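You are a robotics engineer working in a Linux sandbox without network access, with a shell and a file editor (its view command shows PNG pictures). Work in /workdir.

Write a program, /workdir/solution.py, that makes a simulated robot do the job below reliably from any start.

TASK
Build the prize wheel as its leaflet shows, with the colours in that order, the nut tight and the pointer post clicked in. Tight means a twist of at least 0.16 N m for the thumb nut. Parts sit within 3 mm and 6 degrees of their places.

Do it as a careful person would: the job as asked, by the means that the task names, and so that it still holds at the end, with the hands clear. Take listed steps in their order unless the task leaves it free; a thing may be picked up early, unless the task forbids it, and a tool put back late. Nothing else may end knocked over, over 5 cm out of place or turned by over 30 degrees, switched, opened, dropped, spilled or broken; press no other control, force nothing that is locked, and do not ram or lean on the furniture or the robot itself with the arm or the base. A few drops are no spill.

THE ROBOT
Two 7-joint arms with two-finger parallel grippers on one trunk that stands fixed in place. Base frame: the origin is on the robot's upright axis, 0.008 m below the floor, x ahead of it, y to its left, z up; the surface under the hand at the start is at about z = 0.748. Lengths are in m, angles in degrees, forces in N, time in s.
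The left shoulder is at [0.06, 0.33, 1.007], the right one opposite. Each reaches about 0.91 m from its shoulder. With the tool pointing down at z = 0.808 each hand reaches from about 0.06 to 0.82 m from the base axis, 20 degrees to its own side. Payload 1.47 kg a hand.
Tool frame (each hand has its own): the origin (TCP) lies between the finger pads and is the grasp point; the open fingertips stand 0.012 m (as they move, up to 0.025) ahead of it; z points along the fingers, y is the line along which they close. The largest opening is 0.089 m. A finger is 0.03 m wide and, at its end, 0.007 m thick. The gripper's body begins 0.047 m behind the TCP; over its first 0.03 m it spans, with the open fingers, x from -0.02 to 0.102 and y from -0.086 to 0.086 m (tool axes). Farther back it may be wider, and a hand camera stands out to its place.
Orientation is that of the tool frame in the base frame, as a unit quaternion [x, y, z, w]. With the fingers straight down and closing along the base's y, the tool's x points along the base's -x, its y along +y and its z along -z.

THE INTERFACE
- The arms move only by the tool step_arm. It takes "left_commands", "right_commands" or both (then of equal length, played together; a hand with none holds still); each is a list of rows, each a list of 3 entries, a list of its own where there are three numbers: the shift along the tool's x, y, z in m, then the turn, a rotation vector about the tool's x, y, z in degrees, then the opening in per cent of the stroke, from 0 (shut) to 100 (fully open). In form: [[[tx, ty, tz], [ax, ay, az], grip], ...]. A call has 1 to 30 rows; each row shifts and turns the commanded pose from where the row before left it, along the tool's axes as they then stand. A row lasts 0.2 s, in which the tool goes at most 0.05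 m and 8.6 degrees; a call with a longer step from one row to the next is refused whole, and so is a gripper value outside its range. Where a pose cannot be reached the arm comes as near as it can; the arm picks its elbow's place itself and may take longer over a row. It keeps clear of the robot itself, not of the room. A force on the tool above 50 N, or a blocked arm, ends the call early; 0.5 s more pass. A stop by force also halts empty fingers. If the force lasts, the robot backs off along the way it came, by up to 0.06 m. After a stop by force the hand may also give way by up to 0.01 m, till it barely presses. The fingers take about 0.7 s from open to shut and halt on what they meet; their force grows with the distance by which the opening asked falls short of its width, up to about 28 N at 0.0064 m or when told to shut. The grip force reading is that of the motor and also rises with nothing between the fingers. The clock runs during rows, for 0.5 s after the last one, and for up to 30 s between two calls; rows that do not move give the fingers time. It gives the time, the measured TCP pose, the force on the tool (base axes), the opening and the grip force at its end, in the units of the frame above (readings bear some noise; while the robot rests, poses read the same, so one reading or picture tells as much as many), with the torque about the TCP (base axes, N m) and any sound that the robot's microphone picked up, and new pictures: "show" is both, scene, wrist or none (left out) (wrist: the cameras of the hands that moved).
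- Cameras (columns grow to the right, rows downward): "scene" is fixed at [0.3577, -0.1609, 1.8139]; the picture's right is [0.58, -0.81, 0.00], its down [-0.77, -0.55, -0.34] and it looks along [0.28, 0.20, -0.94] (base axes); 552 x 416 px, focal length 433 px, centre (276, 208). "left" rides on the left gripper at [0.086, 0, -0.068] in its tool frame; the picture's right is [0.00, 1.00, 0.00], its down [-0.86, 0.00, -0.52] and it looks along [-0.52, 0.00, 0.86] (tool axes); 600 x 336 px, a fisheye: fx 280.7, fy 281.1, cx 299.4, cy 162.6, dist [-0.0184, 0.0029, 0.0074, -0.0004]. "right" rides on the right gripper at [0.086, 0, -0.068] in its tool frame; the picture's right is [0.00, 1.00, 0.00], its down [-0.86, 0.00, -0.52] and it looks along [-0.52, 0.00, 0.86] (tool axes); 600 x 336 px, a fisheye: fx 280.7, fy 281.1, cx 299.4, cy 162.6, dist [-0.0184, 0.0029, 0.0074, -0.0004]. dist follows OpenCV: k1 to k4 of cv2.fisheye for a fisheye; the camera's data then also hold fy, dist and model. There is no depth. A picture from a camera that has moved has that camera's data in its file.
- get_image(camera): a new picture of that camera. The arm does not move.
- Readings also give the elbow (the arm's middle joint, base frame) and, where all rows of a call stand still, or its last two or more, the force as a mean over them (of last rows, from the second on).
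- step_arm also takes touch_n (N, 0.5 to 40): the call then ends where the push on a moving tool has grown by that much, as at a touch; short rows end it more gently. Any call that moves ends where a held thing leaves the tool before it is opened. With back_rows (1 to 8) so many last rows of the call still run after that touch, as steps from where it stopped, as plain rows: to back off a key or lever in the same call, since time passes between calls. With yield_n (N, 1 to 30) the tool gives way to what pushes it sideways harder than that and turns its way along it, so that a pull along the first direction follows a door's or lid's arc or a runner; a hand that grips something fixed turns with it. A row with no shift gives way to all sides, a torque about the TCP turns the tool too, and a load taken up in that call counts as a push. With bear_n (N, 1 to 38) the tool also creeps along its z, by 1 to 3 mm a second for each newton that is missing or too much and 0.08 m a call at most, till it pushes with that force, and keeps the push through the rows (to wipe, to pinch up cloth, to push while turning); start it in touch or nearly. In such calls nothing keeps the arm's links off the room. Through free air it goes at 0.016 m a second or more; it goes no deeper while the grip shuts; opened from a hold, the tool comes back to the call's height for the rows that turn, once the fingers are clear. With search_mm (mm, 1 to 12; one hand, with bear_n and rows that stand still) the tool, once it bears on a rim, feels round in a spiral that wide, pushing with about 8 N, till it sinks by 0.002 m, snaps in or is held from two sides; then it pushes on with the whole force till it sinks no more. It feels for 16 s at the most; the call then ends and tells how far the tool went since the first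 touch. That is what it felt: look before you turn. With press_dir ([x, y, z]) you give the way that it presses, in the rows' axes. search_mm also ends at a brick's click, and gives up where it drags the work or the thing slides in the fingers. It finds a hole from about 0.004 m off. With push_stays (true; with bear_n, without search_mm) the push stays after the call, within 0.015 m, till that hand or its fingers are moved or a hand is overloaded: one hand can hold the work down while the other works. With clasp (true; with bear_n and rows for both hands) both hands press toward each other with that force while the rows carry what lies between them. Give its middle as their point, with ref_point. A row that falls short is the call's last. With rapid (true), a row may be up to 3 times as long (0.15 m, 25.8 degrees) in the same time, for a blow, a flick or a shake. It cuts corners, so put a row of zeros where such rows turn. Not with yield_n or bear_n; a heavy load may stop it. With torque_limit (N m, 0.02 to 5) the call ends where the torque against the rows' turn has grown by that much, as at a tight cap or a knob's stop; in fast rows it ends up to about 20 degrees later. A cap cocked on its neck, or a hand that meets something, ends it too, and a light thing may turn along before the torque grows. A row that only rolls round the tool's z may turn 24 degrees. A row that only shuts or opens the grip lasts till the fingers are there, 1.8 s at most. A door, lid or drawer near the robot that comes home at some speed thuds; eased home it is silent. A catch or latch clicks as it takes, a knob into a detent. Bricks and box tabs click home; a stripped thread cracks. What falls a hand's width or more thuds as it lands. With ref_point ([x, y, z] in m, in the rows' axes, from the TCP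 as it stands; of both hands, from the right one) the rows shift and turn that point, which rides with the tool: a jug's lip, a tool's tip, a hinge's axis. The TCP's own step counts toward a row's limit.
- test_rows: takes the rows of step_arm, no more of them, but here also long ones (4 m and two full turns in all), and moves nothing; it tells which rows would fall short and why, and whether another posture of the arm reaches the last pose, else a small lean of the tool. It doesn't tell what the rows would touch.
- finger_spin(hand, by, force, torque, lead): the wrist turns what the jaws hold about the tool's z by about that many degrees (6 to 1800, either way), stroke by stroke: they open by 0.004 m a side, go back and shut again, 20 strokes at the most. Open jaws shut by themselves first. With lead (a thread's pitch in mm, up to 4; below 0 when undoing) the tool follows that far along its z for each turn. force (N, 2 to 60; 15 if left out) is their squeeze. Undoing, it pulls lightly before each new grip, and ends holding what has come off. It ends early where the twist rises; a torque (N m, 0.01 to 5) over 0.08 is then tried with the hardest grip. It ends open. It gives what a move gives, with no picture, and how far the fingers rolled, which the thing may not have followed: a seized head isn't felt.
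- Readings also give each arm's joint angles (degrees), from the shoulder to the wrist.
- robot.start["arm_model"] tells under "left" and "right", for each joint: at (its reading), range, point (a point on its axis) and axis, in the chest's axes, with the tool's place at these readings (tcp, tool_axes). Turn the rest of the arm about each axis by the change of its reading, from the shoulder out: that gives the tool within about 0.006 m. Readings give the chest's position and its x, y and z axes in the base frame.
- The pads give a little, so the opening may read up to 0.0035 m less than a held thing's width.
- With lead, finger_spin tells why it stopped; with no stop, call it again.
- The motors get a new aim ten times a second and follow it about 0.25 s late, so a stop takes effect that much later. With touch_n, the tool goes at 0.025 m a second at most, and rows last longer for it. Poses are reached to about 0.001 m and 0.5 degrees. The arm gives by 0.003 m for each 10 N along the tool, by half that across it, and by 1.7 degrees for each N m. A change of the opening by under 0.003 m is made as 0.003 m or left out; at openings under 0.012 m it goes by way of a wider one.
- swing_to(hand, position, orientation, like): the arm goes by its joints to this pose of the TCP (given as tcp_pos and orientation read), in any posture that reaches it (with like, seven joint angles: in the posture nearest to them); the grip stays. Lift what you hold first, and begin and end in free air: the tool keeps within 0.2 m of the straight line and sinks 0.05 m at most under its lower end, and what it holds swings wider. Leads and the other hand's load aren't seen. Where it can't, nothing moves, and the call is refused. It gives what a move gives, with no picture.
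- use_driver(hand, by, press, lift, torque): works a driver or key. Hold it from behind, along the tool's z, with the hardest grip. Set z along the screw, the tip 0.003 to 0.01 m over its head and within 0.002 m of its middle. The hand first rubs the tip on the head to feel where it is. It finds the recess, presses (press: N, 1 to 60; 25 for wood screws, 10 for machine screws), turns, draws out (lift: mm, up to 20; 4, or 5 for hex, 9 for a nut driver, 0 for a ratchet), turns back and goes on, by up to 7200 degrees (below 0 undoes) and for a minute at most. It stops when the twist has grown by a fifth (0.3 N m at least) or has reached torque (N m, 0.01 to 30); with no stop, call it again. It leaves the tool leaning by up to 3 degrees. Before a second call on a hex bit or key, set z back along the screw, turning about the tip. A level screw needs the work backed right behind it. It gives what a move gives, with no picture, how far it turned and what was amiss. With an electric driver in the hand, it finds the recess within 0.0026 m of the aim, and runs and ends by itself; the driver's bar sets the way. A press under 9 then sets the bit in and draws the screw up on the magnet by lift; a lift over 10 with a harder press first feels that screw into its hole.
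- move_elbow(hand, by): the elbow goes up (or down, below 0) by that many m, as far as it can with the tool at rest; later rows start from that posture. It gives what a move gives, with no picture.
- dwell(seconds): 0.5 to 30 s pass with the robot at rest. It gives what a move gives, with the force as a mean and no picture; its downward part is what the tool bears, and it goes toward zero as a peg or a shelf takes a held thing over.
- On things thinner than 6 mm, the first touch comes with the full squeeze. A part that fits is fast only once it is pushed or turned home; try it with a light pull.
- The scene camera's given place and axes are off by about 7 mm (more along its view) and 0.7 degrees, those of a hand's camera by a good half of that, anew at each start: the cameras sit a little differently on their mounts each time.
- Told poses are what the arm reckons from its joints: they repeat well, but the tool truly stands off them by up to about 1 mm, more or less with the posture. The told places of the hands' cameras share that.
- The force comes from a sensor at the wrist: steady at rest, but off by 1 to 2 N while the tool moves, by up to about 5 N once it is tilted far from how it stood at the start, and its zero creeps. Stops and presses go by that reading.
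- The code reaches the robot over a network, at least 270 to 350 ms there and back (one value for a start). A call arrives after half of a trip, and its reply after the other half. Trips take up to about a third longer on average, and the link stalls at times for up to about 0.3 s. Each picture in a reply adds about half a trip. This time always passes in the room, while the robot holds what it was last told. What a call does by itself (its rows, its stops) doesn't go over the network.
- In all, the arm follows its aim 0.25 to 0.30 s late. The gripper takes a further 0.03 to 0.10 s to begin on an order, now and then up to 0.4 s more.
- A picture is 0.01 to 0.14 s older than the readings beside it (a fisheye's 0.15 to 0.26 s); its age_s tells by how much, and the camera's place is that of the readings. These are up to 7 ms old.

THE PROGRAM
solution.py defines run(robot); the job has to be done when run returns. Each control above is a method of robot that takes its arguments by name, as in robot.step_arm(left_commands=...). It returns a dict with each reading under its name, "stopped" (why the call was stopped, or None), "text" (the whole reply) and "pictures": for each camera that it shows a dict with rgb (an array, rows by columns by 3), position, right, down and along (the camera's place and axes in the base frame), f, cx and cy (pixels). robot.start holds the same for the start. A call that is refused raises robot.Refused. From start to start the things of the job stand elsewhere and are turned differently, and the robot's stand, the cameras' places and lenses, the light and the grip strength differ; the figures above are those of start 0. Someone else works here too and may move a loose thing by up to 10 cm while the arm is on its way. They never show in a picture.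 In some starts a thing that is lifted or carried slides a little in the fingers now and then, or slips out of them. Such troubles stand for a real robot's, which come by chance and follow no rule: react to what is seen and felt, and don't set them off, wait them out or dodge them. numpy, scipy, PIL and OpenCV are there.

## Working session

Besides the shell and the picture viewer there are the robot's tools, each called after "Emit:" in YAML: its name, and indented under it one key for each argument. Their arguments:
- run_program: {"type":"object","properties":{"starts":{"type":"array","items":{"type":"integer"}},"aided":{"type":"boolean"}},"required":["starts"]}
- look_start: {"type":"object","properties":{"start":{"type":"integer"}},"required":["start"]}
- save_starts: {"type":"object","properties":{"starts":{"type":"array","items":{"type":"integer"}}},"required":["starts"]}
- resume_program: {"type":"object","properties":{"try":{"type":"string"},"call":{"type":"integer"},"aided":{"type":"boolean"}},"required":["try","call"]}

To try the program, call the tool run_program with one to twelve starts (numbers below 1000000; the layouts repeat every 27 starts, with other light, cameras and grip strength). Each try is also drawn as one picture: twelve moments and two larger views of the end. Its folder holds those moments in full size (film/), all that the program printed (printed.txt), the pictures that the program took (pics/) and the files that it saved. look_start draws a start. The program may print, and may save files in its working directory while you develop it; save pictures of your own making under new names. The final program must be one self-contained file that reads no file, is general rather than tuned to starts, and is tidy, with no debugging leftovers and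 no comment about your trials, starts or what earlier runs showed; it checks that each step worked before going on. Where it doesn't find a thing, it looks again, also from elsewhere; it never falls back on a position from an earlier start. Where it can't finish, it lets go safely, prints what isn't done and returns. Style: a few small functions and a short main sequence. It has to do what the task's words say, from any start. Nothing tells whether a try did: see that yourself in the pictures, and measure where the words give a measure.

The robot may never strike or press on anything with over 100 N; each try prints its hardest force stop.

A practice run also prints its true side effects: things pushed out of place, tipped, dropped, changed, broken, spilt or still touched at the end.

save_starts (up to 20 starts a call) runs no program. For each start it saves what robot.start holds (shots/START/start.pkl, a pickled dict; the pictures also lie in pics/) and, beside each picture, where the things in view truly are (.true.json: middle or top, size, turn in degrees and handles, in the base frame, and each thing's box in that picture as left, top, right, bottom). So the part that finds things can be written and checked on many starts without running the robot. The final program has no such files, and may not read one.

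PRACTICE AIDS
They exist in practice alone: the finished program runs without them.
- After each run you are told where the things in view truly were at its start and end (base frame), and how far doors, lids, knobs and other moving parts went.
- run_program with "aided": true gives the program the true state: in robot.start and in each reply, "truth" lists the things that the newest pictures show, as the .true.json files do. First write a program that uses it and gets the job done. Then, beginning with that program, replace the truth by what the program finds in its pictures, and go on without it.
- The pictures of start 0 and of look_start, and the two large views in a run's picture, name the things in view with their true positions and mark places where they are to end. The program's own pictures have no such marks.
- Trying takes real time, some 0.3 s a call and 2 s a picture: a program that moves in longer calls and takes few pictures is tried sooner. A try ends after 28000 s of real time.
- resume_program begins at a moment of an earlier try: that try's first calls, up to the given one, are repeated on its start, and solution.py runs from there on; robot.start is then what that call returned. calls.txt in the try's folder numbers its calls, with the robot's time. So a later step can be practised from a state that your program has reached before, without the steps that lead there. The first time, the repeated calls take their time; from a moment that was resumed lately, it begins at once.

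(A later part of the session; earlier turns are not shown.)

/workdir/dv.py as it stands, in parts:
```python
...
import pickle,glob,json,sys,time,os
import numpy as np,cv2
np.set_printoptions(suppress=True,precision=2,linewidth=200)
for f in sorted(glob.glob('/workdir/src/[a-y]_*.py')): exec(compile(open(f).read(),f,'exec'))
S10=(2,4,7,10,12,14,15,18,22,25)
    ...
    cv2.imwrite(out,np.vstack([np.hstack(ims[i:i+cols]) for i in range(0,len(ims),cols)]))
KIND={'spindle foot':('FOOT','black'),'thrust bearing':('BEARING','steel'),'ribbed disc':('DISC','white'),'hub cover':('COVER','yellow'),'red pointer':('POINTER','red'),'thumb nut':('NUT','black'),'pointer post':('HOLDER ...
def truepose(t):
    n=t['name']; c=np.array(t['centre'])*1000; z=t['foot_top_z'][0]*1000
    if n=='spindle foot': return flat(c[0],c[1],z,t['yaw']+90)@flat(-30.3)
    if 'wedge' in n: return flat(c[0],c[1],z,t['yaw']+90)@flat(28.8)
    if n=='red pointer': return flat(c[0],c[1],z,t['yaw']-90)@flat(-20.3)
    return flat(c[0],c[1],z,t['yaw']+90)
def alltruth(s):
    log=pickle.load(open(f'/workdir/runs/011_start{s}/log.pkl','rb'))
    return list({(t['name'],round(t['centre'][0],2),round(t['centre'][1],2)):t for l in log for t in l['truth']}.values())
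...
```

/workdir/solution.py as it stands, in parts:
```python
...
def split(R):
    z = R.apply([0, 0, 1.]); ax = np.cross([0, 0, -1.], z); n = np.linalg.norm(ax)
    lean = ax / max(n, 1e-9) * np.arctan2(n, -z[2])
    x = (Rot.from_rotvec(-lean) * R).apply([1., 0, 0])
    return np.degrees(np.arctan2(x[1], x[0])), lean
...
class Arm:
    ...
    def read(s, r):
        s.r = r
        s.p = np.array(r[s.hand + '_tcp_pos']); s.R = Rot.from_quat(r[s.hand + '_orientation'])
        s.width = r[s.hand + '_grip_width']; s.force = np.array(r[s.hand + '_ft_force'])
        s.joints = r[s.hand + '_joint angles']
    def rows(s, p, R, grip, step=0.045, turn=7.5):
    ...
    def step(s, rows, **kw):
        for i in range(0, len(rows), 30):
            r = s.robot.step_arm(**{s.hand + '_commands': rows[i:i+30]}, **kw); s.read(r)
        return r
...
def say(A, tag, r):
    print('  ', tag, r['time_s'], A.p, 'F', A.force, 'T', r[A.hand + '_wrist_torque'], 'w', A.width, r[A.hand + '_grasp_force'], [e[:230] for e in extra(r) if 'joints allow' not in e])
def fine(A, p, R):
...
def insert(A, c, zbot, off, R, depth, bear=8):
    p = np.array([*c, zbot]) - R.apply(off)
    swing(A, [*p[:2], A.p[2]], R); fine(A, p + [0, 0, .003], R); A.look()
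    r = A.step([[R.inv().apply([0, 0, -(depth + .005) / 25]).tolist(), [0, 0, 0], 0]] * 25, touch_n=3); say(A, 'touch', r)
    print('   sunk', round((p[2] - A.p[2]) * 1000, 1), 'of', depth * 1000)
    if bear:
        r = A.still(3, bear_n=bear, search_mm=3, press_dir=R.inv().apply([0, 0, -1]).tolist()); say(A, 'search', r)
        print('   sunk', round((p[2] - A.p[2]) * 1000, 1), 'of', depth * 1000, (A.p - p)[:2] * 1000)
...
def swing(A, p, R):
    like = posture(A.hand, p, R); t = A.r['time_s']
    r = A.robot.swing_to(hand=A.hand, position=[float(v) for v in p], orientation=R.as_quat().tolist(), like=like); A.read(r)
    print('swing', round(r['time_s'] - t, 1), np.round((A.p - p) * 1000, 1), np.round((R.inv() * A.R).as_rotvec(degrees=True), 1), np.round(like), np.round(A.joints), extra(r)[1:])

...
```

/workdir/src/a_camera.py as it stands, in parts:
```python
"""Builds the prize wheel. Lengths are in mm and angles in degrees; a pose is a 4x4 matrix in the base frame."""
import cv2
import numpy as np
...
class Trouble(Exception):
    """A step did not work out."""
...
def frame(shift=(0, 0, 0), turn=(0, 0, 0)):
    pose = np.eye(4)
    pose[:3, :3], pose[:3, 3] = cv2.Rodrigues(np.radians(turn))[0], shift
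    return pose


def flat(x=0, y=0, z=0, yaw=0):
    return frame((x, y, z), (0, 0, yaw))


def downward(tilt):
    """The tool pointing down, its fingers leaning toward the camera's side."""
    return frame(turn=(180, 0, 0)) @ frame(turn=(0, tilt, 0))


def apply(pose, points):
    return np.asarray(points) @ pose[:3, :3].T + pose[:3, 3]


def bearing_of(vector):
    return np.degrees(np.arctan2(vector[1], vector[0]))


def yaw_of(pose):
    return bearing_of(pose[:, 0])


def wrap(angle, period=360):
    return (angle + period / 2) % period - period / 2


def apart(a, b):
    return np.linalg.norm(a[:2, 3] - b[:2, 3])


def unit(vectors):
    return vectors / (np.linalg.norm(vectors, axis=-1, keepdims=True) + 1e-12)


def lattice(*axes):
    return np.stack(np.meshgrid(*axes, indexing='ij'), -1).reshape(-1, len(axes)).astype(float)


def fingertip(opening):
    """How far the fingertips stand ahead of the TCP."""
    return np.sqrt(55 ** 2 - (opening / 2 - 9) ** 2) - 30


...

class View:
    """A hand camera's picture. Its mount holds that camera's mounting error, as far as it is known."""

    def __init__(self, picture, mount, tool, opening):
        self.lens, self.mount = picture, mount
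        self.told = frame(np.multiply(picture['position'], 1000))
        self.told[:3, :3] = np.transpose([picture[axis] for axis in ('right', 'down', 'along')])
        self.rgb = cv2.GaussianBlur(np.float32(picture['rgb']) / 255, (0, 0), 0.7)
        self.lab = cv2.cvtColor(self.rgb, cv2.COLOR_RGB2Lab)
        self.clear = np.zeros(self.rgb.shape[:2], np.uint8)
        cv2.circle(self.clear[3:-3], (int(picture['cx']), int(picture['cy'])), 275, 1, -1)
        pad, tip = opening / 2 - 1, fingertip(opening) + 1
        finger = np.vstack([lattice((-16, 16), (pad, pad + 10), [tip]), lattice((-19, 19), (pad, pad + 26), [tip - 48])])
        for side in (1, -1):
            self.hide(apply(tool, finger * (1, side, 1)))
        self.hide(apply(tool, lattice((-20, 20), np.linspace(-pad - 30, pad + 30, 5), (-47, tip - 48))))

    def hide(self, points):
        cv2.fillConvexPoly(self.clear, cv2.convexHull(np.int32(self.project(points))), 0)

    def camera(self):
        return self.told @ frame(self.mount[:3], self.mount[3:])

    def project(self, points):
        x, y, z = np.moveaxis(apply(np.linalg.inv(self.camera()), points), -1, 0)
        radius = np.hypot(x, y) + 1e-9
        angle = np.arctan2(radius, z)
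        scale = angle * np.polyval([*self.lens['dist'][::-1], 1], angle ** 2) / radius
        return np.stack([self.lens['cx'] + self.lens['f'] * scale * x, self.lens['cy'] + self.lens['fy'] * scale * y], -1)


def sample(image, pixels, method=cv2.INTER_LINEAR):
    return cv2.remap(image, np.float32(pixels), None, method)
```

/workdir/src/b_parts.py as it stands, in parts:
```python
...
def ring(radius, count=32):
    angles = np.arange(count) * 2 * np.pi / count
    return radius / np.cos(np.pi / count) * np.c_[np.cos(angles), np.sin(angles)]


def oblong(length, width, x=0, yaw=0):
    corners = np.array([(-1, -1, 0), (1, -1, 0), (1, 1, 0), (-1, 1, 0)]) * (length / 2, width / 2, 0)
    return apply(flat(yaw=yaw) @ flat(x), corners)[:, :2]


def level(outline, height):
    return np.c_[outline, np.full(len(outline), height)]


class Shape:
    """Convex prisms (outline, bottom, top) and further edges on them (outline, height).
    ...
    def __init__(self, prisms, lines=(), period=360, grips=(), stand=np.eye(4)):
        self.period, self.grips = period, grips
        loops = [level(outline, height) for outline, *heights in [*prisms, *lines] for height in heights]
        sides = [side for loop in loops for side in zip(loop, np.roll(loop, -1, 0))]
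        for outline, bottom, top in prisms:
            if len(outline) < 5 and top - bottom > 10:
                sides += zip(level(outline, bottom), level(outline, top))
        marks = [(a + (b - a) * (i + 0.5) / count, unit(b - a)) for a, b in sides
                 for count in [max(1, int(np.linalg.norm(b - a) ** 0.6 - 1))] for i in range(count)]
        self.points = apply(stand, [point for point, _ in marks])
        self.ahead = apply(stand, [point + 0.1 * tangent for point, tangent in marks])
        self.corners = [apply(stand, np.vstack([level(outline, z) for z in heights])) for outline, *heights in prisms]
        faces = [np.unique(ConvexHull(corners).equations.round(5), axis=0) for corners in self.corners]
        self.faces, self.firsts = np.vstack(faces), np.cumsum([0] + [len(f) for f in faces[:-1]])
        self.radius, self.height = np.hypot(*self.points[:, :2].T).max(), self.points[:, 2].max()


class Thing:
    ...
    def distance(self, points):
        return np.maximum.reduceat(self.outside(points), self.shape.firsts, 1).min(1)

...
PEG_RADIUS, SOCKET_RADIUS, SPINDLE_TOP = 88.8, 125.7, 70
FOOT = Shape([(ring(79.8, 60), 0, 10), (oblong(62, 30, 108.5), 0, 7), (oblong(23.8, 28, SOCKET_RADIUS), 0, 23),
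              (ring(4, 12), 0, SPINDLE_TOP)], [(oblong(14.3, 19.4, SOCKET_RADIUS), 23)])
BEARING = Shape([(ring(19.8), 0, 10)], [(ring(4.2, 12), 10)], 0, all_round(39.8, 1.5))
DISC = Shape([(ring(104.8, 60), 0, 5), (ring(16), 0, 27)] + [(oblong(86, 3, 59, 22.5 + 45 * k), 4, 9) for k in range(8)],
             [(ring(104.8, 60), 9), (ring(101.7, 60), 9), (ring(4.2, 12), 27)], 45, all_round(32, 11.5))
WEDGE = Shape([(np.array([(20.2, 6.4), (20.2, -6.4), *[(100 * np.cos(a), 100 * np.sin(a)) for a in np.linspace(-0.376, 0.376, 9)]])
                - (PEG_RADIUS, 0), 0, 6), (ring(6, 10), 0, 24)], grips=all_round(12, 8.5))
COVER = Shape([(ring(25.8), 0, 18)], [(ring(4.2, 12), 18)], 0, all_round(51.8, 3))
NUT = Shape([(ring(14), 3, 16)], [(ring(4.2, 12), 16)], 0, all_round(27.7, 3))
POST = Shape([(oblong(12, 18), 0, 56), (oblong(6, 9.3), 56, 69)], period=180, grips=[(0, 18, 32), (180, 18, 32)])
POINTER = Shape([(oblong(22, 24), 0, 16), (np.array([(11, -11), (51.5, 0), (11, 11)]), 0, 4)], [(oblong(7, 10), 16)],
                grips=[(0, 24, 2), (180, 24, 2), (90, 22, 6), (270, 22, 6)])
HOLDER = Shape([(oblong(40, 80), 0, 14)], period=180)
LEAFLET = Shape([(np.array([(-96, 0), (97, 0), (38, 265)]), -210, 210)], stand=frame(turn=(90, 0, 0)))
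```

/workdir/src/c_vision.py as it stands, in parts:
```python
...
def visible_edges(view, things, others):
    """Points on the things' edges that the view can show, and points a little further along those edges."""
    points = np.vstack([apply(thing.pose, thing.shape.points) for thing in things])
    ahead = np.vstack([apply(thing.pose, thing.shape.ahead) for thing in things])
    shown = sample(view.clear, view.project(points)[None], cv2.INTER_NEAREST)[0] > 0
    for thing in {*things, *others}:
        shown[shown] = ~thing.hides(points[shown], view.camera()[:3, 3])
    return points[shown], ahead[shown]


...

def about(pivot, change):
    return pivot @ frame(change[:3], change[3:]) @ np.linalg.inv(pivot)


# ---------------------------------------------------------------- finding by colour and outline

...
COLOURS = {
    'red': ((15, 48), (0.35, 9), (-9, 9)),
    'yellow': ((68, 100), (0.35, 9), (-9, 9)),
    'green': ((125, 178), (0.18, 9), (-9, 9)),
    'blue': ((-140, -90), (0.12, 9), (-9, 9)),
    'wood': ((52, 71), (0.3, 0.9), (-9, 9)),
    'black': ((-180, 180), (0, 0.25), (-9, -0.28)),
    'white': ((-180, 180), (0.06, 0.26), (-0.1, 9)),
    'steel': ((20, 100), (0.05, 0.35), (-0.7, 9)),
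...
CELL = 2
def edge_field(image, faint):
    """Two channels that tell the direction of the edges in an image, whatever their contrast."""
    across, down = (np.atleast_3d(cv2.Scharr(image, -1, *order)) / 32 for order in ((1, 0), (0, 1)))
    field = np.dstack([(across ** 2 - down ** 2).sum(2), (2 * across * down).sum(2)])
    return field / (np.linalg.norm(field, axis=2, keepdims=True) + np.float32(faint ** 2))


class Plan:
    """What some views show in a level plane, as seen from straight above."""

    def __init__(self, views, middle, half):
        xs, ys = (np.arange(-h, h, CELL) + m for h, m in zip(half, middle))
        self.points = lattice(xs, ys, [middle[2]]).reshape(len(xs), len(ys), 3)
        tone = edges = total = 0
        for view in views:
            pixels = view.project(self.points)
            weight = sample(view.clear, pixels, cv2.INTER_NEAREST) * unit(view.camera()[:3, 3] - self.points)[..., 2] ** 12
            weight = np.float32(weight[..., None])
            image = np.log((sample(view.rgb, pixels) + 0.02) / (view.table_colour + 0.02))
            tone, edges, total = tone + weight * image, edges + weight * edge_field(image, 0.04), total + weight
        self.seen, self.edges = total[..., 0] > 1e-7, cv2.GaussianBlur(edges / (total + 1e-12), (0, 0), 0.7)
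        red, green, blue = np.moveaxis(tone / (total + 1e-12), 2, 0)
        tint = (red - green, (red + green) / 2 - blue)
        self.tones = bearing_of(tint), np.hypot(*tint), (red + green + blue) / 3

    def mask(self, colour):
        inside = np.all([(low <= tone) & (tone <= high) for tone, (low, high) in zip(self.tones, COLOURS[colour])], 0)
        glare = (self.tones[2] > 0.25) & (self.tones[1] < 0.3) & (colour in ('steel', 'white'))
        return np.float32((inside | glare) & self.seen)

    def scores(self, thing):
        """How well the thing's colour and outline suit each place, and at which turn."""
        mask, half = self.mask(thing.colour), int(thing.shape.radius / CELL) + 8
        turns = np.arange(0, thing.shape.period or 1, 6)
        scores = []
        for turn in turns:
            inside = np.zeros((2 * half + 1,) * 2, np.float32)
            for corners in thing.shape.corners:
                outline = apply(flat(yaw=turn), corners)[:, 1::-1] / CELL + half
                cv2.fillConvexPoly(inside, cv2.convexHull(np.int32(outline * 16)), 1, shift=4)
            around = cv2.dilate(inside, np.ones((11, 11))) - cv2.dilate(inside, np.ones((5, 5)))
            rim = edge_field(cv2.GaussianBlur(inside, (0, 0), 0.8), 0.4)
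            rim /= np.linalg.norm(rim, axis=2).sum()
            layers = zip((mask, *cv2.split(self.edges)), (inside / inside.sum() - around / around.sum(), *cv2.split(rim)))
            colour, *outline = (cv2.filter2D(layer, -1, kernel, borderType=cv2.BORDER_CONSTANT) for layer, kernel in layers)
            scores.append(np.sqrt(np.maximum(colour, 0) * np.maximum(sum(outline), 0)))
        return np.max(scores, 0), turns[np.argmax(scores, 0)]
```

```bash
cd /workdir && python - <<'E'
import re
p='src/b_parts.py'; s=open(p).read()
s=s.replace("""        self.radius, self.height = np.hypot(*self.points[:, :2].T).max(), self.points[:, 2].max()
""","""        self.radius, self.height = np.hypot(*np.vstack(self.corners)[:, :2].T).max(), self.points[:, 2].max()
""")
s+="LEAFLET_HEM = Shape([(oblong(24, 424, -78), 0, 1)])\n"
open(p,'w').write(s)
p='src/c_vision.py'; s=open(p).read()
s=s.replace("""    'white': ((-180, 180), (0.06, 0.26), (-0.1, 9)),""","""    'white': ((35, 90), (0.09, 0.3), (-0.2, 9)),""")
s=s.replace("(self.tones[2] > 0.25)","(self.tones[2] > 0.2)")
i=s.index("    def scores(self, thing):")
s=s[:i]+'''    def best_place(self, shape, colour, allowed, turns=None):
        """Where among the allowed places a shape's colour and outline suit best: a score up to 1, x, y and the turn."""
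        turns = np.arange(0, shape.period or 1, 6) if turns is None else turns
        mask, half, found = self.mask(colour), int(shape.radius / CELL) + 8, []
        for turn in turns:
            inside = np.zeros((2 * half + 1,) * 2, np.float32)
            for corners in shape.corners:
                outline = apply(flat(yaw=turn), corners)[:, 1::-1] / CELL + half
                cv2.fillConvexPoly(inside, cv2.convexHull(np.int32(outline * 16)), 1, shift=4)
            around = cv2.dilate(inside, np.ones((11, 11))) - cv2.dilate(inside, np.ones((5, 5)))
            rim = edge_field(cv2.GaussianBlur(inside, (0, 0), 0.8), 0.4)
            rim /= np.linalg.norm(rim, axis=2).sum()
            filled = overlap(mask, inside / inside.sum() - around / around.sum()).clip(0)
            edged = sum(map(overlap, cv2.split(self.edges), cv2.split(rim))).clip(0)
            score = allowed * np.sqrt(filled * edged) / overlap(np.float32(self.seen), inside / inside.sum()).clip(0.7)
            found.append((score.max(), *self.points.reshape(-1, 3)[score.argmax(), :2], turn))
        return max(found)
'''
s=s.replace('''class Plan:''','''def overlap(image, pattern):
    return cv2.filter2D(image, -1, pattern, borderType=cv2.BORDER_CONSTANT)


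def has_colour(tone, colour):
    red, green, blue = np.moveaxis(tone, -1, 0)
    tint = (red - green, (red + green) / 2 - blue)
    hue, chroma, lightness = bearing_of(tint), np.hypot(*tint), (red + green + blue) / 3
    inside = np.all([(low <= value) & (value <= high) for value, (low, high) in zip((hue, chroma, lightness), COLOURS[colour])], 0)
    glare = (lightness > 0.2) & (chroma < 0.3) & (colour in ('steel', 'white'))
    return inside | glare


class Plan:''')
a=s.index("        red, green, blue = np.moveaxis(tone / (total"); b=s.index("    def best_place")
s=s[:a]+'''        self.tone = tone / (total + 1e-12)

    def mask(self, colour):
        return np.float32(has_colour(self.tone, colour) & self.seen)

'''+s[b:]
s=s.replace("image = np.log((sample(view.rgb, pixels) + 0.02) / (view.table_colour + 0.02))","image = sample(view.tone, pixels)")
s=s.replace("sample(view.clear, view.project(points)[None], cv2.INTER_NEAREST)[0] > 0","view.shows(points)")
open(p,'w').write(s)
p='src/a_camera.py'; s=open(p).read()
a=s.index("class View:"); b=s.index("    def project")
s=s[:a]+'''class View:
    """A picture from an arm's camera."""

    def __init__(self, picture, arm):
        self.lens, self.mount, self.bias = picture, arm.mount, arm.bias
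        self.told = frame(np.multiply(picture['position'], 1000))
        self.told[:3, :3] = np.transpose([picture[axis] for axis in ('right', 'down', 'along')])
        rgb = cv2.GaussianBlur(np.float32(picture['rgb']) / 255, (0, 0), 0.7)
        self.lab, self.tone = cv2.cvtColor(rgb, cv2.COLOR_RGB2Lab), np.log(rgb + 0.02)
        self.clear = np.zeros(rgb.shape[:2], np.uint8)
        cv2.circle(self.clear[3:-20], (int(picture['cx']), int(picture['cy'])), 275, 1, -1)
        margin = 0.5 if arm.mount.any() else 7
        pad, tip, half = arm.opening / 2 - margin, fingertip(arm.opening) + margin, 15 + margin
        finger = np.vstack([lattice((-half, half), (pad, pad + 2 * margin + thick), [tip - back]) for thick, back in ((8, 0), (18, 52))])
        knuckle = lattice((-20, 20), (pad + 4, pad + 48), (-47, tip - 42))
        for part in (finger, knuckle, finger * (1, -1, 1), knuckle * (1, -1, 1)):
            cv2.fillConvexPoly(self.clear, cv2.convexHull(np.int32(self.project(apply(arm.pose, part)))), 0)

    def camera(self):
        return frame(self.bias) @ self.told @ frame(self.mount[:3], self.mount[3:])

    def shows(self, points):
        return sample(self.clear, self.project(points)[None], cv2.INTER_NEAREST)[0] > 0

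    def tones(self, points):
        """The colours of those of the points that it shows."""
        return sample(self.tone, self.project(points)[None])[0, self.shows(points)]

'''+s[b:]
s=s.replace('''def downward(tilt):
    """The tool pointing down, its fingers leaning toward the camera's side."""
    return frame(turn=(180, 0, 0)) @ frame(turn=(0, tilt, 0))
''','''def tool_pose(x, y, z, yaw, tilt):
    """The tool pointing down with its camera toward yaw, the fingers leaning that way by tilt."""
    return flat(x, y, z, yaw) @ frame(turn=(180, 0, 0)) @ frame(turn=(0, tilt, 0))


def raised(pose, height):
    return flat(z=height) @ pose


def about(pivot, change):
    """The motion that shifts and turns by change in the pivot's axes."""
    return pivot @ frame(change[:3], change[3:]) @ inv(pivot)


def between(start, end):
    """The shift and the turn that lead from start to end, in the axes of start."""
    step = inv(start) @ end
    return step[:3, 3], Rotation.from_matrix(step[:3, :3]).as_rotvec(degrees=True)
''').replace("import numpy as np\n","import numpy as np\nfrom numpy.linalg import inv, norm\n")
open(p,'w').write(s)
p='src/c_vision.py'; s=open(p).read()
s=s.replace('''def about(pivot, change):
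    return pivot @ frame(change[:3], change[3:]) @ np.linalg.inv(pivot)


''','')
open(p,'w').write(s)
E
sed -i 's/np\.linalg\.inv(/inv(/g; s/np\.linalg\.norm(/norm(/g' src/*.py
cat > src/d_arm.py <<'E'


# ---------------------------------------------------------------- the arms

FULL_OPENING = 88.8
UPPER_ARM, FOREARM, WRIST_OFFSET, HAND_LENGTH = 297.7, 351.2, 76, 247
HAND_BODY = np.vstack([lattice((50, 68, 86, 104), (-20, 0, 20), (-47, -75, -102))]
                      + [level(ring(40, 12) * (0.8 if z > -100 else 1, 1.1), z) for z in range(-75, -300, -35)])


def finger_points(opening):
    tip = fingertip(opening)
    sections = [(15, 0, tip), (15, 7, tip), (15, 10, tip - 15), (15, 13, tip - 30), (17, 22, tip - 45), (20, 42, -47), (20, 42, -77)]
    return np.vstack([lattice((-half, 0, half), (-opening / 2 - out, opening / 2 + out), [z]) for half, out, z in sections])


class Arm:
    def __init__(self, robot, hand):
        self.robot, self.hand, self.side = robot, hand, 1 if hand == 'left' else -1
        self.shoulder = np.add(robot.start['chest position'], robot.start['arm_model'][hand]['point'][0]) * 1000
        self.mount, self.bias = np.zeros(6), np.zeros(3)
        self.grip, self.load, self.hold = FULL_OPENING, None, None
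        self.read(robot.start)

    def read(self, reply, aim=None):
        """Takes in a reply. Rows count from the aim, which is the measured pose unless a plain move ran to its end."""
        turn = Rotation.from_quat(reply[self.hand + '_orientation']).as_rotvec(degrees=True)
        self.pose = frame(np.multiply(reply[self.hand + '_tcp_pos'], 1000) + self.bias, turn)
        self.aim = self.pose if aim is None or reply['stopped'] else aim
        self.opening, self.roll = reply[self.hand + '_grip_width'] * 1000, self.side * reply[self.hand + '_joint angles'][6]
        if self.load:
            self.load.pose = self.pose @ self.hold
            if self.opening < 6 or 'left the' in (reply['stopped'] or ''):
                name, self.load = self.load.name, None
                raise Trouble(f'the {name} slipped out')
        return reply

    def posture(self, pose):
        """The joint angles with the elbow up for this pose, the wrist's place and the reach that is to spare."""
        along, camera_side = pose[:3, 2], pose[:3, 0]
        flange = pose[:3, 3] - HAND_LENGTH * along - self.shoulder
        out = unit(flange * (1, 1, 0))
        offset = unit(out - along * (out @ along))
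        wrist = flange - WRIST_OFFSET * offset
        span = np.clip(norm(wrist), 60, UPPER_ARM + FOREARM - 1)
        elbow = 22.9 + np.degrees(np.arccos((span ** 2 - UPPER_ARM ** 2 - FOREARM ** 2) / (2 * UPPER_ARM * FOREARM)))
        lift = 10.2 + np.degrees(np.arccos((span ** 2 + UPPER_ARM ** 2 - FOREARM ** 2) / (2 * span * UPPER_ARM)))
        lean = bearing_of((wrist[2], wrist @ out)) - lift
        pitch = 180 - bearing_of((-along[2], along @ out)) - lean - elbow
        roll = bearing_of((offset @ camera_side, np.cross(camera_side, offset) @ along))
        joints = [-self.side * bearing_of(out), lean, 0, elbow, 0, pitch, self.side * roll]
        return joints, wrist + self.shoulder, min(UPPER_ARM + FOREARM - norm(wrist), norm(wrist) - 175)

    def azimuth(self, place):
        return bearing_of(place[:2] - self.shoulder[:2])

    def body(self, pose, opening):
        """Points on the hand and the wrist at this pose."""
        wrist = self.posture(pose)[1]
        housing = lattice((-50, 0, 50), self.side * np.array([-50, 10, 70, 125]), (-48, 48))
        return np.vstack([apply(pose, finger_points(opening)), apply(pose, HAND_BODY), apply(flat(*wrist, self.azimuth(wrist)), housing)])

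    def swing(self, pose):
        try:
            reply = self.robot.swing_to(hand=self.hand, position=((pose[:3, 3] - self.bias) / 1000).tolist(),
                                        orientation=Rotation.from_matrix(pose[:3, :3]).as_quat().tolist(),
                                        like=np.clip(self.posture(pose)[0], -174, 174).tolist())
        except self.robot.Refused as refusal:
            raise Trouble(f'the {self.hand} arm cannot go there: {refusal}') from None
        self.read(reply, pose)
        if norm(between(self.pose, pose)[0]) > 8:
            raise Trouble(f'the {self.hand} arm was held up')

    def follow(self, poses, **options):
        """Moves through the poses, one row each."""
        steps = [between(start, end) for start, end in zip([self.aim, *poses], poses)]
        rows = [[(shift / 1000).tolist(), turn.tolist(), 100 * min(self.grip / FULL_OPENING, 1)] for shift, turn in steps]
        reply = self.robot.step_arm(**{self.hand + '_commands': rows}, **options)
        return self.read(reply, None if 'bear_n' in options else poses[-1])

    def line(self, goal, step=15, **options):
        shift, turn = between(self.aim, goal)
        count = int(np.clip(max(norm(shift) / step, norm(turn) / 5) + 1, 1, 30))
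        return self.follow([self.aim @ frame(shift * share, turn * share) for share in np.linspace(0, 1, count + 1)[1:]], **options)

    def touches(self, goal, step=2, force=3):
        """Moves toward the goal and tells whether it met something on the way."""
        return bool(self.line(goal, step, touch_n=force)['stopped'])

    def press(self, force, **options):
        return self.follow([self.aim] * 3, bear_n=force, press_dir=(-self.aim[2, :3]).tolist(), **options)

    def jaws(self, opening):
        self.grip = opening
        self.follow([self.aim])

    def release(self):
        self.load = None
        self.jaws(self.opening + 12)

    def view(self):
        return View(self.follow([self.aim] * 2, show='wrist')['pictures'][self.hand], self)
E
cat > src/e_bench.py <<'E'


# ---------------------------------------------------------------- the bench and the ways across it

WEDGE_COLOURS = ('red', 'yellow', 'green', 'blue')


class Bench:
    """What is known of the work place. Things are listed in the order in which they are best told apart."""

    def __init__(self, robot):
        self.arms = [Arm(robot, 'right'), Arm(robot, 'left')]
        self.top, self.axes, self.half_width = 745, flat(), 500
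        self.foot, self.disc = Thing('foot', FOOT, 'black'), Thing('disc', DISC, 'white')
        self.leaflet, self.holder = Thing('leaflet', LEAFLET, 'white'), Thing('holder', HOLDER, 'wood')
        self.wedges = [Thing(colour + ' wedge', WEDGE, colour) for colour in WEDGE_COLOURS * 2]
        self.cover, self.pointer = Thing('cover', COVER, 'yellow'), Thing('pointer', POINTER, 'red')
        self.bearing, self.nut = Thing('bearing', BEARING, 'steel'), Thing('nut', NUT, 'black')
        self.post = Thing('post', POST, 'steel')
        self.things = [self.foot, self.disc, self.leaflet, *self.wedges, self.cover, self.holder, self.post,
                       self.pointer, self.bearing, self.nut]
        self.built = [self.foot]

    def others(self, *things):
        return [thing for thing in self.things if thing.pose is not None and thing not in things]

    def wheel(self):
        return [thing for thing in self.built if thing in (self.disc, *self.wedges, self.cover)]

    def beyond(self, points):
        """How far the points lie over a neighbour's place."""
        return abs(apply(inv(self.axes), points)[..., 1]) - self.half_width

    def room(self, points, *ignored, limit=40):
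        """How far each point is from the nearest thing."""
        room = np.full(len(points), float(limit))
        for thing in self.others(*ignored):
            local = apply(inv(thing.pose), points)
            near = (norm(local[:, :2], axis=1) < thing.shape.radius + limit) & (local[:, 2] < thing.shape.height + limit)
            room[near] = np.minimum(room[near], thing.distance(points[near]))
        return room

    def clearance(self, points, *ignored):
        """The least distance of the points from the things and from what the neighbours may have standing there."""
        neighbours = np.maximum(45 - self.beyond(points), points[:, 2] - self.top - 170)
        return min(self.room(points, *ignored).min(), neighbours.min())

    def bare_spots(self, margin, *ignored):
        spots = lattice(np.arange(300, 800, 10), np.arange(-400, 450, 10), [self.top])
        return spots[(self.room(spots, *ignored, limit=margin) >= margin) & (self.beyond(spots) < -margin)]

    def free_spot(self, margin, *ignored):
        """A bare spot that both hands reach with ease."""
        spots = self.bare_spots(margin, *ignored)
        if not len(spots):
            raise Trouble('there is no room on the table')
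        return spots[norm(spots[:, :2] - (500, 0), axis=1).argmin()]


def stance(arm, pose, roll=None):
    """The numbers that tool_pose takes, the yaw counted through as the wrist's roll is."""
    roll = arm.side * arm.posture(pose)[0][6] if roll is None else roll
    near = arm.azimuth(pose[:3, 3]) + roll
    return np.array([*pose[:3, 3], near + wrap(bearing_of(pose[:, 1]) + 90 - near), bearing_of((-pose[2, 2], pose[2, 0]))])


def clear_route(bench, arm, corners):
    """Stops along the corners, raised as little as keeps the hand and its load off everything; None if there are none."""
    def swept(start, end):
        poses = [tool_pose(*place) for place in np.linspace(start, end, 2 + int(max(abs(end - start) / (15, 15, 30, 10, 10))))]
        load = [apply(pose @ arm.hold, arm.load.shape.points) for pose in poses if arm.load]
        return bench.clearance(np.vstack([arm.body(pose, arm.opening) for pose in poses] + load), arm.load)

    stride, turn, margin = (130, 45, 16) if arm.load else (220, 90, 30)
    stops = corners[:1]
    for start, end in zip(corners, corners[1:]):
        legs = np.ceil(max(norm((end - start)[:3]) / stride, abs(end - start)[3] / turn))
        stops += list(np.linspace(start, end, int(legs) + 1)[1:])
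    up, lifts = np.eye(5)[2], []
    for start, end in zip(stops, stops[1:]):
        needed = min([margin] + [swept(stop, stop) - 2 for stop in (start, end) if stop is stops[0] or stop is stops[-1]])
        lifts.append(next((lift for lift in (0, 12, 25, 40, 60, 90, 130, 180, 240, 300)
                           if swept(start + lift * up, end + lift * up) >= needed), None))
    if None in lifts:
        return None
    route = [stop + max(before, after) * up for stop, before, after in zip(stops, [0, *lifts], [*lifts, 0])]
    route = route[0 if lifts[0] else 1:] + (stops[-1:] if lifts[-1] else [])
    return route if all(arm.posture(tool_pose(*stop))[2] > 3 for stop in route) else None


def travel(bench, arm, goal):
    """Goes to a pose by the shortest clear way, drawing back toward the robot first or last if need be."""
    start, end, back = stance(arm, arm.pose, arm.roll), stance(arm, goal), -np.eye(5)[0]
    if max(abs(end - start)) < 3:
        return
    routes = []
    for first, last in sorted(lattice((0, 90, 200), (0, 90, 200)), key=sum):
        if not routes or min(routes)[0] > norm((end - start)[:3]) + 100:
            route = clear_route(bench, arm, [start, start + first * back, end + last * back, end])
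            if route:
                routes.append((norm(np.diff([start, *route], axis=0)[:, :3], axis=1).sum(), len(routes), route))
    if not routes:
        raise Trouble(f'the {arm.hand} arm has no clear way')
    for stop in min(routes)[2]:
        arm.swing(tool_pose(*stop))


def park(bench, arm):
    travel(bench, arm, tool_pose(360, 500 * arm.side, bench.top + 330, 30 * arm.side, 0))


def go(bench, arm, goal):
    for other in bench.arms:
        if other is not arm:
            park(bench, other)
    travel(bench, arm, goal)


def look(bench, arm, pose=None):
    """A view from that pose, with its colours taken against the bare table's."""
    if pose is not None:
        go(bench, arm, pose)
    view = arm.view()
    table = view.tones(bench.bare_spots(15))
    if len(table) > 20:
        arm.table_tone = np.median(table, 0)
    view.tone -= arm.table_tone
    return view


# ---------------------------------------------------------------- getting to know the bench

def overview(bench, arm, aside=240):
    return [look(bench, arm, tool_pose(x, aside * arm.side, bench.top + 335, 0, tilt)) for x, tilt in ((460, 10), (580, 22), (680, 35))]


def whole_plan(bench, views):
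    return Plan(views, (620, 40, bench.top + 8), (420, 620))


def find_borders(bench, plan):
    """The work place is the widest stretch of the table's colour; its sides run where that stretch is narrowest."""
    table = cv2.morphologyEx(np.uint8(plan.mask('table')), cv2.MORPH_OPEN, np.ones((7, 7)))
    _, labels, stats, _ = cv2.connectedComponentsWithStats(table)
    outline = cv2.convexHull(np.float32(plan.points[labels == 1 + stats[1:, cv2.CC_STAT_AREA].argmax(), :2]))[:, 0]
    axes = min((flat(yaw=yaw) for yaw in np.arange(-20, 20, 0.25)), key=lambda axes: np.ptp(outline @ axes[:2, 1]))
    across = outline @ axes[:2, 1]
    bench.axes, bench.half_width = axes @ flat(y=(across.max() + across.min()) / 2), np.ptp(across) / 2


def find(bench, thing, plan, views):
    """Looks for a thing on the table where no other one is, and tells whether it was found."""
    if thing is bench.post:
        thing.pose = None if bench.holder.pose is None else raised(bench.holder.pose, 4)
        return thing.pose is not None
    places = plan.points.reshape(-1, 3) * (1, 1, 0) + (0, 0, bench.top + 2)
    allowed = (bench.room(places, thing, limit=5) >= 5) & (bench.beyond(places) < (-150 if thing is bench.leaflet else 40))
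    shape, turns = (LEAFLET_HEM, range(-24, 25, 2)) if thing is bench.leaflet else (thing.shape, None)
    score, x, y, yaw = plan.best_place(shape, thing.colour, allowed.reshape(plan.seen.shape), turns)
    before, thing.pose = thing.pose, flat(x, y, bench.top, yaw)
    spread = (10, 25, 0, 0, 0, 3) if thing is bench.leaflet else (6, 6, 0, 0, 0, 6 if shape.period else 0)
    if (score > 0.55 or thing is bench.leaflet) and fit(views, [thing], spread, bench.others()) > 0.25:
        return True
    thing.pose = before
    return False


def find_all(bench, views, things):
    """Looks for the things afresh and gives those that it misses."""
    plan = whole_plan(bench, views)
    for thing in things:
        thing.pose = None
    return [thing for thing in things if not find(bench, thing, plan, views)]


def feel_table(bench, arm):
    x, y, _ = bench.free_spot(60)
    arm.jaws(20)
    above = tool_pose(x, y, bench.top + 25 + fingertip(20), arm.azimuth(np.array([x, y])), 0)
    go(bench, arm, raised(above, 40))
    arm.line(above)
    if not arm.touches(raised(above, -58)):
        raise Trouble('the table was not felt')
    height = arm.pose[2, 3] - fingertip(arm.opening)
    arm.line(raised(above, 40))
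    arm.jaws(FULL_OPENING)
    return height


def calibrate(bench, arm, far_views):
    """Finds how the camera sits on the hand from views of the foot from all round."""
    out = bench.foot.pose[:2, 3] - arm.shoulder[:2]
    x, y = arm.shoulder[:2] + unit(out) * min(norm(out) - 30, 680)
    views = [look(bench, arm, tool_pose(x, y, bench.top + 140, bearing_of(out) + roll, tilt))
             for roll, tilt in ((-130, 0), (-65, 0), (0, 25), (65, 0), (130, 0))]
    if fit(far_views + views, [bench.foot], (10, 10, 0, 0, 0, 5), mount_spread=(6, 6, 15, 1, 1, 1)) < 0.5:
        raise Trouble(f'the {arm.hand} camera does not agree with itself')


def survey(bench):
    views = {arm: overview(bench, arm) for arm in bench.arms[::-1]}
    all_views = sum(views.values(), [])
    find_borders(bench, whole_plan(bench, all_views))
    find_all(bench, all_views, bench.things)
    for arm in bench.arms:
        height, spindle = feel_table(bench, arm), bench.foot.pose[:2, 3]
        if arm is bench.arms[0]:
            for thing in bench.others():
                thing.pose = raised(thing.pose, height - bench.top)
            bench.top = height
        arm.bias[2] += bench.top - height
        calibrate(bench, arm, views[arm])
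        if arm is not bench.arms[0]:
            arm.bias[:2] += spindle - bench.foot.pose[:2, 3]
            bench.foot.pose[:2, 3] = spindle
    find_borders(bench, whole_plan(bench, all_views))
    missing = find_all(bench, all_views, bench.things[1:])
    if missing:
        raise Trouble('not found: ' + ', '.join(thing.name for thing in missing))
    return all_views


def colours_round(view, middle, radii):
    """The colours of a wheel's eight fields, anticlockwise from its x axis; None unless each clearly comes twice."""
    colours = []
    for field in range(8):
        points = np.array([(middle @ flat(yaw=45 * field + turn) @ flat(radius))[:3, 3] for radius in radii for turn in (-10, -5, 0, 5, 10)])
        tones = view.tones(points)
        colours += [colour for colour in WEDGE_COLOURS if has_colour(tones, colour).sum() > 0.5 * len(points)]
    return colours if sorted(colours) == sorted(WEDGE_COLOURS * 2) else None


def read_leaflet(bench):
    """The colours in the leaflet's view from above, anticlockwise from the pointer."""
    arm = bench.arms[0]
    for back, aside in ((170, -126), (200, -170), (190, -70)):
        view = look(bench, arm, bench.leaflet.pose @ tool_pose(-back, aside, 160, 0, 40))
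        drawing = bench.leaflet.pose @ flat(-96) @ frame(turn=(0, -63.2, 0)) @ flat(44, -126)
        colours = colours_round(view, drawing, (13, 16, 19, 22, 25))
        if colours:
            return colours
    raise Trouble('the leaflet could not be read')
E
cat > src/f_job.py <<'E'


# ---------------------------------------------------------------- taking hold

Grasp = namedtuple('Grasp', 'cost arm tool width goal')


def tool_on(turn, tilt, width, floor):
    """The tool in a part's own frame, with the part's axis on the pads and the lowest finger corner at floor."""
    aside = np.clip(tilt / 2.5, -8, 8)
    height = floor + (15 - abs(aside)) * abs(np.sin(np.radians(tilt))) + 6 * np.cos(np.radians(tilt))
    return tool_pose(0, 0, height, turn, tilt) @ frame((aside, 0, 6 - fingertip(width)))


def strain(arm, pose):
    joints, _, spare = arm.posture(pose)
    roll = abs(joints[6])
    return np.inf if spare < 7 or roll > 160 else max(25 - spare, 0) / 2 + roll / 100 + max(roll - 125, 0) / 5


def crowding(bench, arm, pose, opening, thing):
    points = arm.body(pose, opening)
    clearance = min(bench.clearance(points, thing), apply(pose, HAND_BODY)[:, 2].min() - bench.top - 10)
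    return max(12 - clearance, 0) + 10 * max(3 - clearance, 0)


def best_grasp(bench, thing, base, offsets, tilts):
    """The easiest way to take a thing so that the same hand can put it at one of these offsets from the base."""
    options = []
    for arm in bench.arms:
        for turn, width, floor in thing.shape.grips:
            for tilt in tilts:
                tool = tool_on(turn, tilt, width, floor)
                cost = strain(arm, thing.pose @ tool) + abs(tilt) * (0.4 if tilt > 0 else 0.8) + 4 * (floor - thing.shape.grips[0][2])
                cost += 6 * max(np.cos(np.radians(turn)), 0) * (thing.shape is WEDGE) + apart(arm.pose, thing.pose) / 200
                if cost < np.inf:
                    options += [Grasp(cost + strain(arm, base @ offset @ tool) + abs(wrap(yaw_of(base @ offset) - yaw_of(thing.pose))) / 60,
                                      arm, tool, width, offset) for offset in offsets]
    best = Grasp(np.inf, None, None, None, None)
    for option in sorted(options, key=lambda option: option.cost):
        cost = option.cost
        for pose in (thing.pose, base @ option.goal):
            if cost < best.cost:
                cost += crowding(bench, option.arm, pose @ option.tool, option.width + 14, thing)
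        if cost < best.cost:
            best = option._replace(cost=cost)
    return best


def alike(thing, offset):
    """The offsets at which the thing looks the same as at this one."""
    return [offset @ flat(yaw=yaw) for yaw in range(0, 360, thing.shape.period or 30)]


def stand_off(bench, thing, grasp):
    """Where the hand waits and looks before it goes for a thing."""
    return raised(thing.pose @ grasp.tool, 40 + thing.shape.radius / 2) @ frame((0, 0, -30))


def locate(bench, thing, grasp):
    """Looks at a thing from close by, or else seeks it everywhere. Tells whether it lay about where it was thought to."""
    expected = thing.pose
    go(bench, grasp.arm, stand_off(bench, thing, grasp))
    grasp.arm.grip = min(grasp.width + 50, FULL_OPENING)
    view = look(bench, grasp.arm)
    if thing is bench.post:
        found = fit([view], [bench.post, bench.holder], (5, 5, 0, 0, 0, 4)) > 0.3 and fit([view], [thing], (2, 2, 0, 0, 0, 4), bench.others()) > 0.3
    else:
        found = find(bench, thing, Plan([view], raised(expected, 8)[:3, 3], (thing.shape.radius + 110,) * 2), [view])
    if not found:
        seek(bench, thing)
    turned = abs(wrap(yaw_of(thing.pose) - yaw_of(expected), thing.shape.period or 1))
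    thing.pose = thing.pose @ flat(yaw=yaw_of(expected) - yaw_of(thing.pose) + wrap(yaw_of(thing.pose) - yaw_of(expected), thing.shape.period or 1))
    return found and apart(thing.pose, expected) < 10 and turned < 8


def seek(bench, thing):
    """Looks the whole table over again for all that is loose."""
    for aside in (240, 130, 350):
        views = [view for arm in bench.arms for view in overview(bench, arm, aside)]
        if thing not in find_all(bench, views, [loose for loose in bench.things if loose not in bench.built]):
            return
    raise Trouble(f'the {thing.name} is nowhere to be seen')


def pick(bench, thing, grasp):
    arm, pose = grasp.arm, thing.pose @ grasp.tool
    arm.grip = grasp.width + 14
    arm.line(raised(pose, thing.shape.height + 8))
    if arm.touches(pose, 4, 5) and arm.pose[2, 3] > pose[2, 3] + 3:
        raise Trouble(f'the fingers met something above the {thing.name}')
    arm.jaws(0)
    if not -4 < arm.opening - grasp.width < 2:
        raise Trouble(f'the fingers missed the {thing.name}')
    arm.load, arm.hold = thing, inv(arm.pose) @ thing.pose
    arm.line(raised(arm.aim, 18), 5)


def set_down(bench, arm, goal):
    travel(bench, arm, raised(goal @ inv(arm.hold), 20))
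    arm.touches(raised(goal @ inv(arm.hold), -3), 3)
    arm.release()
    arm.line(raised(arm.aim, 45))


def fetch(bench, thing, base, offset):
    """Picks a thing up in a grasp that suits its seat; where there is none, it first moves it to a handier spot."""
    all_tilts = (0, 10, 20, 30, 40, 50, -10)
    for _ in range(6):
        grasp = best_grasp(bench, thing, base.pose, alike(thing, offset), [0] if thing is bench.nut else all_tilts)
        spot = None
        if grasp.cost > 35 and thing is not bench.post:
            place = flat(*bench.free_spot(thing.shape.radius + 25, thing))
            relay = best_grasp(bench, thing, place, [flat(yaw=yaw) for yaw in range(0, 360, 45)], all_tilts)
            if relay.cost + 12 < grasp.cost:
                grasp, spot = relay, place
        if grasp.cost > 200:
            raise Trouble(f'the {thing.name} is out of reach')
        if locate(bench, thing, grasp):
            pick(bench, thing, grasp)
            if spot is None:
                return grasp
            set_down(bench, grasp.arm, spot @ grasp.goal)
    raise Trouble(f'the {thing.name} could not be taken')


# ---------------------------------------------------------------- putting together

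def track(bench, view, base):
    """Corrects the place of what is built so far from the part of it that the next thing goes on."""
    if base in bench.wheel():
        match = fit([view], bench.wheel(), (3, 3, 0, 0, 0, 8), bench.others())
        shift = frame((bench.disc.pose - bench.foot.pose)[:3, 3] * (1, 1, 0))
        for thing in set(bench.built) - set(bench.wheel()):
            thing.pose = shift @ thing.pose
        return match
    return fit([view], [base], (3, 3, 0, 0, 0, 2), bench.others())


def check_hold(bench, view, grasp):
    """Measures how the part really sits in the fingers."""
    arm, thing = grasp.arm, grasp.arm.load
    pads = thing.pose @ flat(z=grasp.tool[2, 3] - 12, yaw=bearing_of(grasp.tool[:, 1]) + 90)
    match = fit([view], [thing], (3, 2, 0, 0, 0, 6 if thing.shape.period else 0), pivot=pads)
    arm.hold = inv(arm.pose) @ thing.pose
    return match


def bring(bench, grasp, base, entry):
    """Carries the part over its seat, lines it up by eye and gives the tool's pose for the seat."""
    arm = grasp.arm
    view = look(bench, arm, raised(base.pose @ grasp.goal @ inv(arm.hold), entry + 22))
    check_hold(bench, view, grasp)
    if arm.load is not bench.disc:
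        track(bench, view, base)
    seated = base.pose @ grasp.goal @ inv(arm.hold)
    arm.line(raised(seated, entry + 5), 6)
    return seated


def slide_on(bench, arm, seated, slack=1.5):
    """Lowers the part to its seat, feeling for the hole wherever it catches."""
    for _ in range(4):
        arm.touches(raised(arm.aim, seated[2, 3] - arm.aim[2, 3] - 2))
        if arm.pose[2, 3] > seated[2, 3] + slack:
            arm.press(4, search_mm=3)
        if arm.pose[2, 3] < seated[2, 3] + slack:
            return
    raise Trouble(f'the {arm.load.name} does not go on')


def lay_in(bench, arm, seated):
    arm.touches(raised(seated, -1), 1.5, 2)


def screw_on(bench, arm, seated):
    """Starts the nut on its thread in one long turn, then spins it down till it is tight."""
    start = flat(yaw=arm.azimuth(seated[:3, 3]) + 140 - yaw_of(seated))
    axis = flat(*(seated @ arm.hold)[:3, 3])
    arm.line(raised(arm.aim, 10))
    travel(bench, arm, axis @ start @ inv(axis) @ arm.aim)
    slide_on(bench, arm, raised(seated, 7.5), 2)
    for _ in range(2):
        axis = flat(*arm.load.pose[:3, 3])
        arm.follow([about(axis, (0, 0, 0, 0, 0, -turn)) @ arm.aim for turn in range(10, 141, 10)], bear_n=4, torque_limit=0.2)
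    if not arm.touches(raised(arm.aim, 3), 0.5):
        raise Trouble('the nut did not take the thread')
    arm.release()
    for _ in range(3):
        reply = arm.read(arm.robot.finger_spin(hand=arm.hand, by=1080, lead=1.25, torque=0.22))
        if reply['stopped']:
            break
    if 'rose to the torque' not in (reply['stopped'] or '') or arm.pose[2, 3] > seated[2, 3] + 3:
        raise Trouble('the nut is not tight')


def click_in(bench, arm, seated):
    """Stands the post in its socket, then takes it by the tenon and presses on its shoulders till it clicks."""
    slide_on(bench, arm, seated, 9)
    post, hold = arm.load, arm.hold
    clicked = 'heard' in arm.press(12)['text']
    arm.release()
    _, _, _, yaw, tilt = stance(arm, arm.pose)
    tenon = flat(*post.pose[:3, 3]) @ tool_on(yaw, tilt, 9.3, 56)
    arm.line(raised(tenon, 8))
    arm.jaws(11)
    arm.touches(raised(tenon, -15))
    for force in (28, 38):
        clicked = clicked or 'heard' in arm.press(force)['text']
    if not clicked:
        raise Trouble('the post did not click')


def sits(bench, arm, thing, base, offset):
    """Draws the hand back and tells whether the thing is seen in its seat."""
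    if arm.load:
        arm.release()
    arm.line(raised(arm.aim, 30), 8)
    arm.grip = FULL_OPENING
    arm.line(raised(arm.aim, 25) @ frame((0, 0, -25)), 20)
    view = look(bench, arm)
    thing.pose = base.pose @ offset
    track(bench, view, base if thing is not bench.disc else thing)
    match = fit([view], [thing], (4, 4, 0, 0, 0, 8 if thing.shape.period else 0), bench.others())
    shift, turn = between(base.pose @ offset, thing.pose)
    return match > 0.3 and norm(shift) < 2.5 and norm(turn) < 5


def assemble(bench, thing, base, offset, entry, put=slide_on):
    """Brings a thing to an offset from the base. It first meets its counterpart at entry above that seat."""
    grasp = fetch(bench, thing, base, offset)
    put(bench, grasp.arm, bring(bench, grasp, base, entry))
    if not sits(bench, grasp.arm, thing, base, offset):
        print(f'the {thing.name} is not in its seat')
    bench.built.append(thing)


def build(bench):
    survey(bench)
    colours = read_leaflet(bench)
    assemble(bench, bench.bearing, bench.foot, flat(z=16), SPINDLE_TOP - 16)
    assemble(bench, bench.disc, bench.foot, flat(z=26), SPINDLE_TOP - 26)
    for field, colour in enumerate(colours):
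        wedge = min((wedge for wedge in bench.wedges if wedge.colour == colour and wedge not in bench.built),
                    key=lambda wedge: apart(wedge.pose, bench.foot.pose))
        assemble(bench, wedge, bench.disc, flat(yaw=45 * field) @ flat(PEG_RADIUS + 0.5, z=5), 6, lay_in)
    assemble(bench, bench.cover, bench.disc, flat(z=13), SPINDLE_TOP - 39)
    assemble(bench, bench.nut, bench.disc, flat(z=31.5), SPINDLE_TOP - 57.5, screw_on)
    assemble(bench, bench.post, bench.foot, flat(SOCKET_RADIUS, z=8), 15, click_in)
    assemble(bench, bench.pointer, bench.post, flat(z=56, yaw=180), 13)


def run(robot):
    bench = Bench(robot)
    try:
        build(bench)
    except Trouble as trouble:
        print('Not done:', trouble)
        return
    for arm in bench.arms:
        park(bench, arm)
E
sed -i 's/^import cv2$/from collections import namedtuple\n\nimport cv2/' src/a_camera.py
sed -i 's/        self.mount, self.bias = np.zeros(6), np.zeros(3)/        self.mount, self.bias, self.table_tone = np.zeros(6), np.zeros(3), 0/' src/d_arm.py
cat > src/z_dev.py <<'E'


# ================= development only =================
import pickle, time, traceback, os
np.set_printoptions(suppress=True, precision=1, linewidth=220)
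_D = dict(n=0, t=0, truth=[], log=None, bench=None, img={}, depth=0)
def LOG(*a):
    if _D['log'] is None: _D['log'] = open('log.txt', 'w')
    print(*a, file=_D['log'], flush=True)
class _Robot:
    def __init__(s, r): s.r = r; s.start = r.start; s.Refused = r.Refused
    def __getattr__(s, name):
        def call(**kw):
            _D['n'] += 1
            hand = kw.get('hand') or ('left' if 'left_commands' in kw else 'right')
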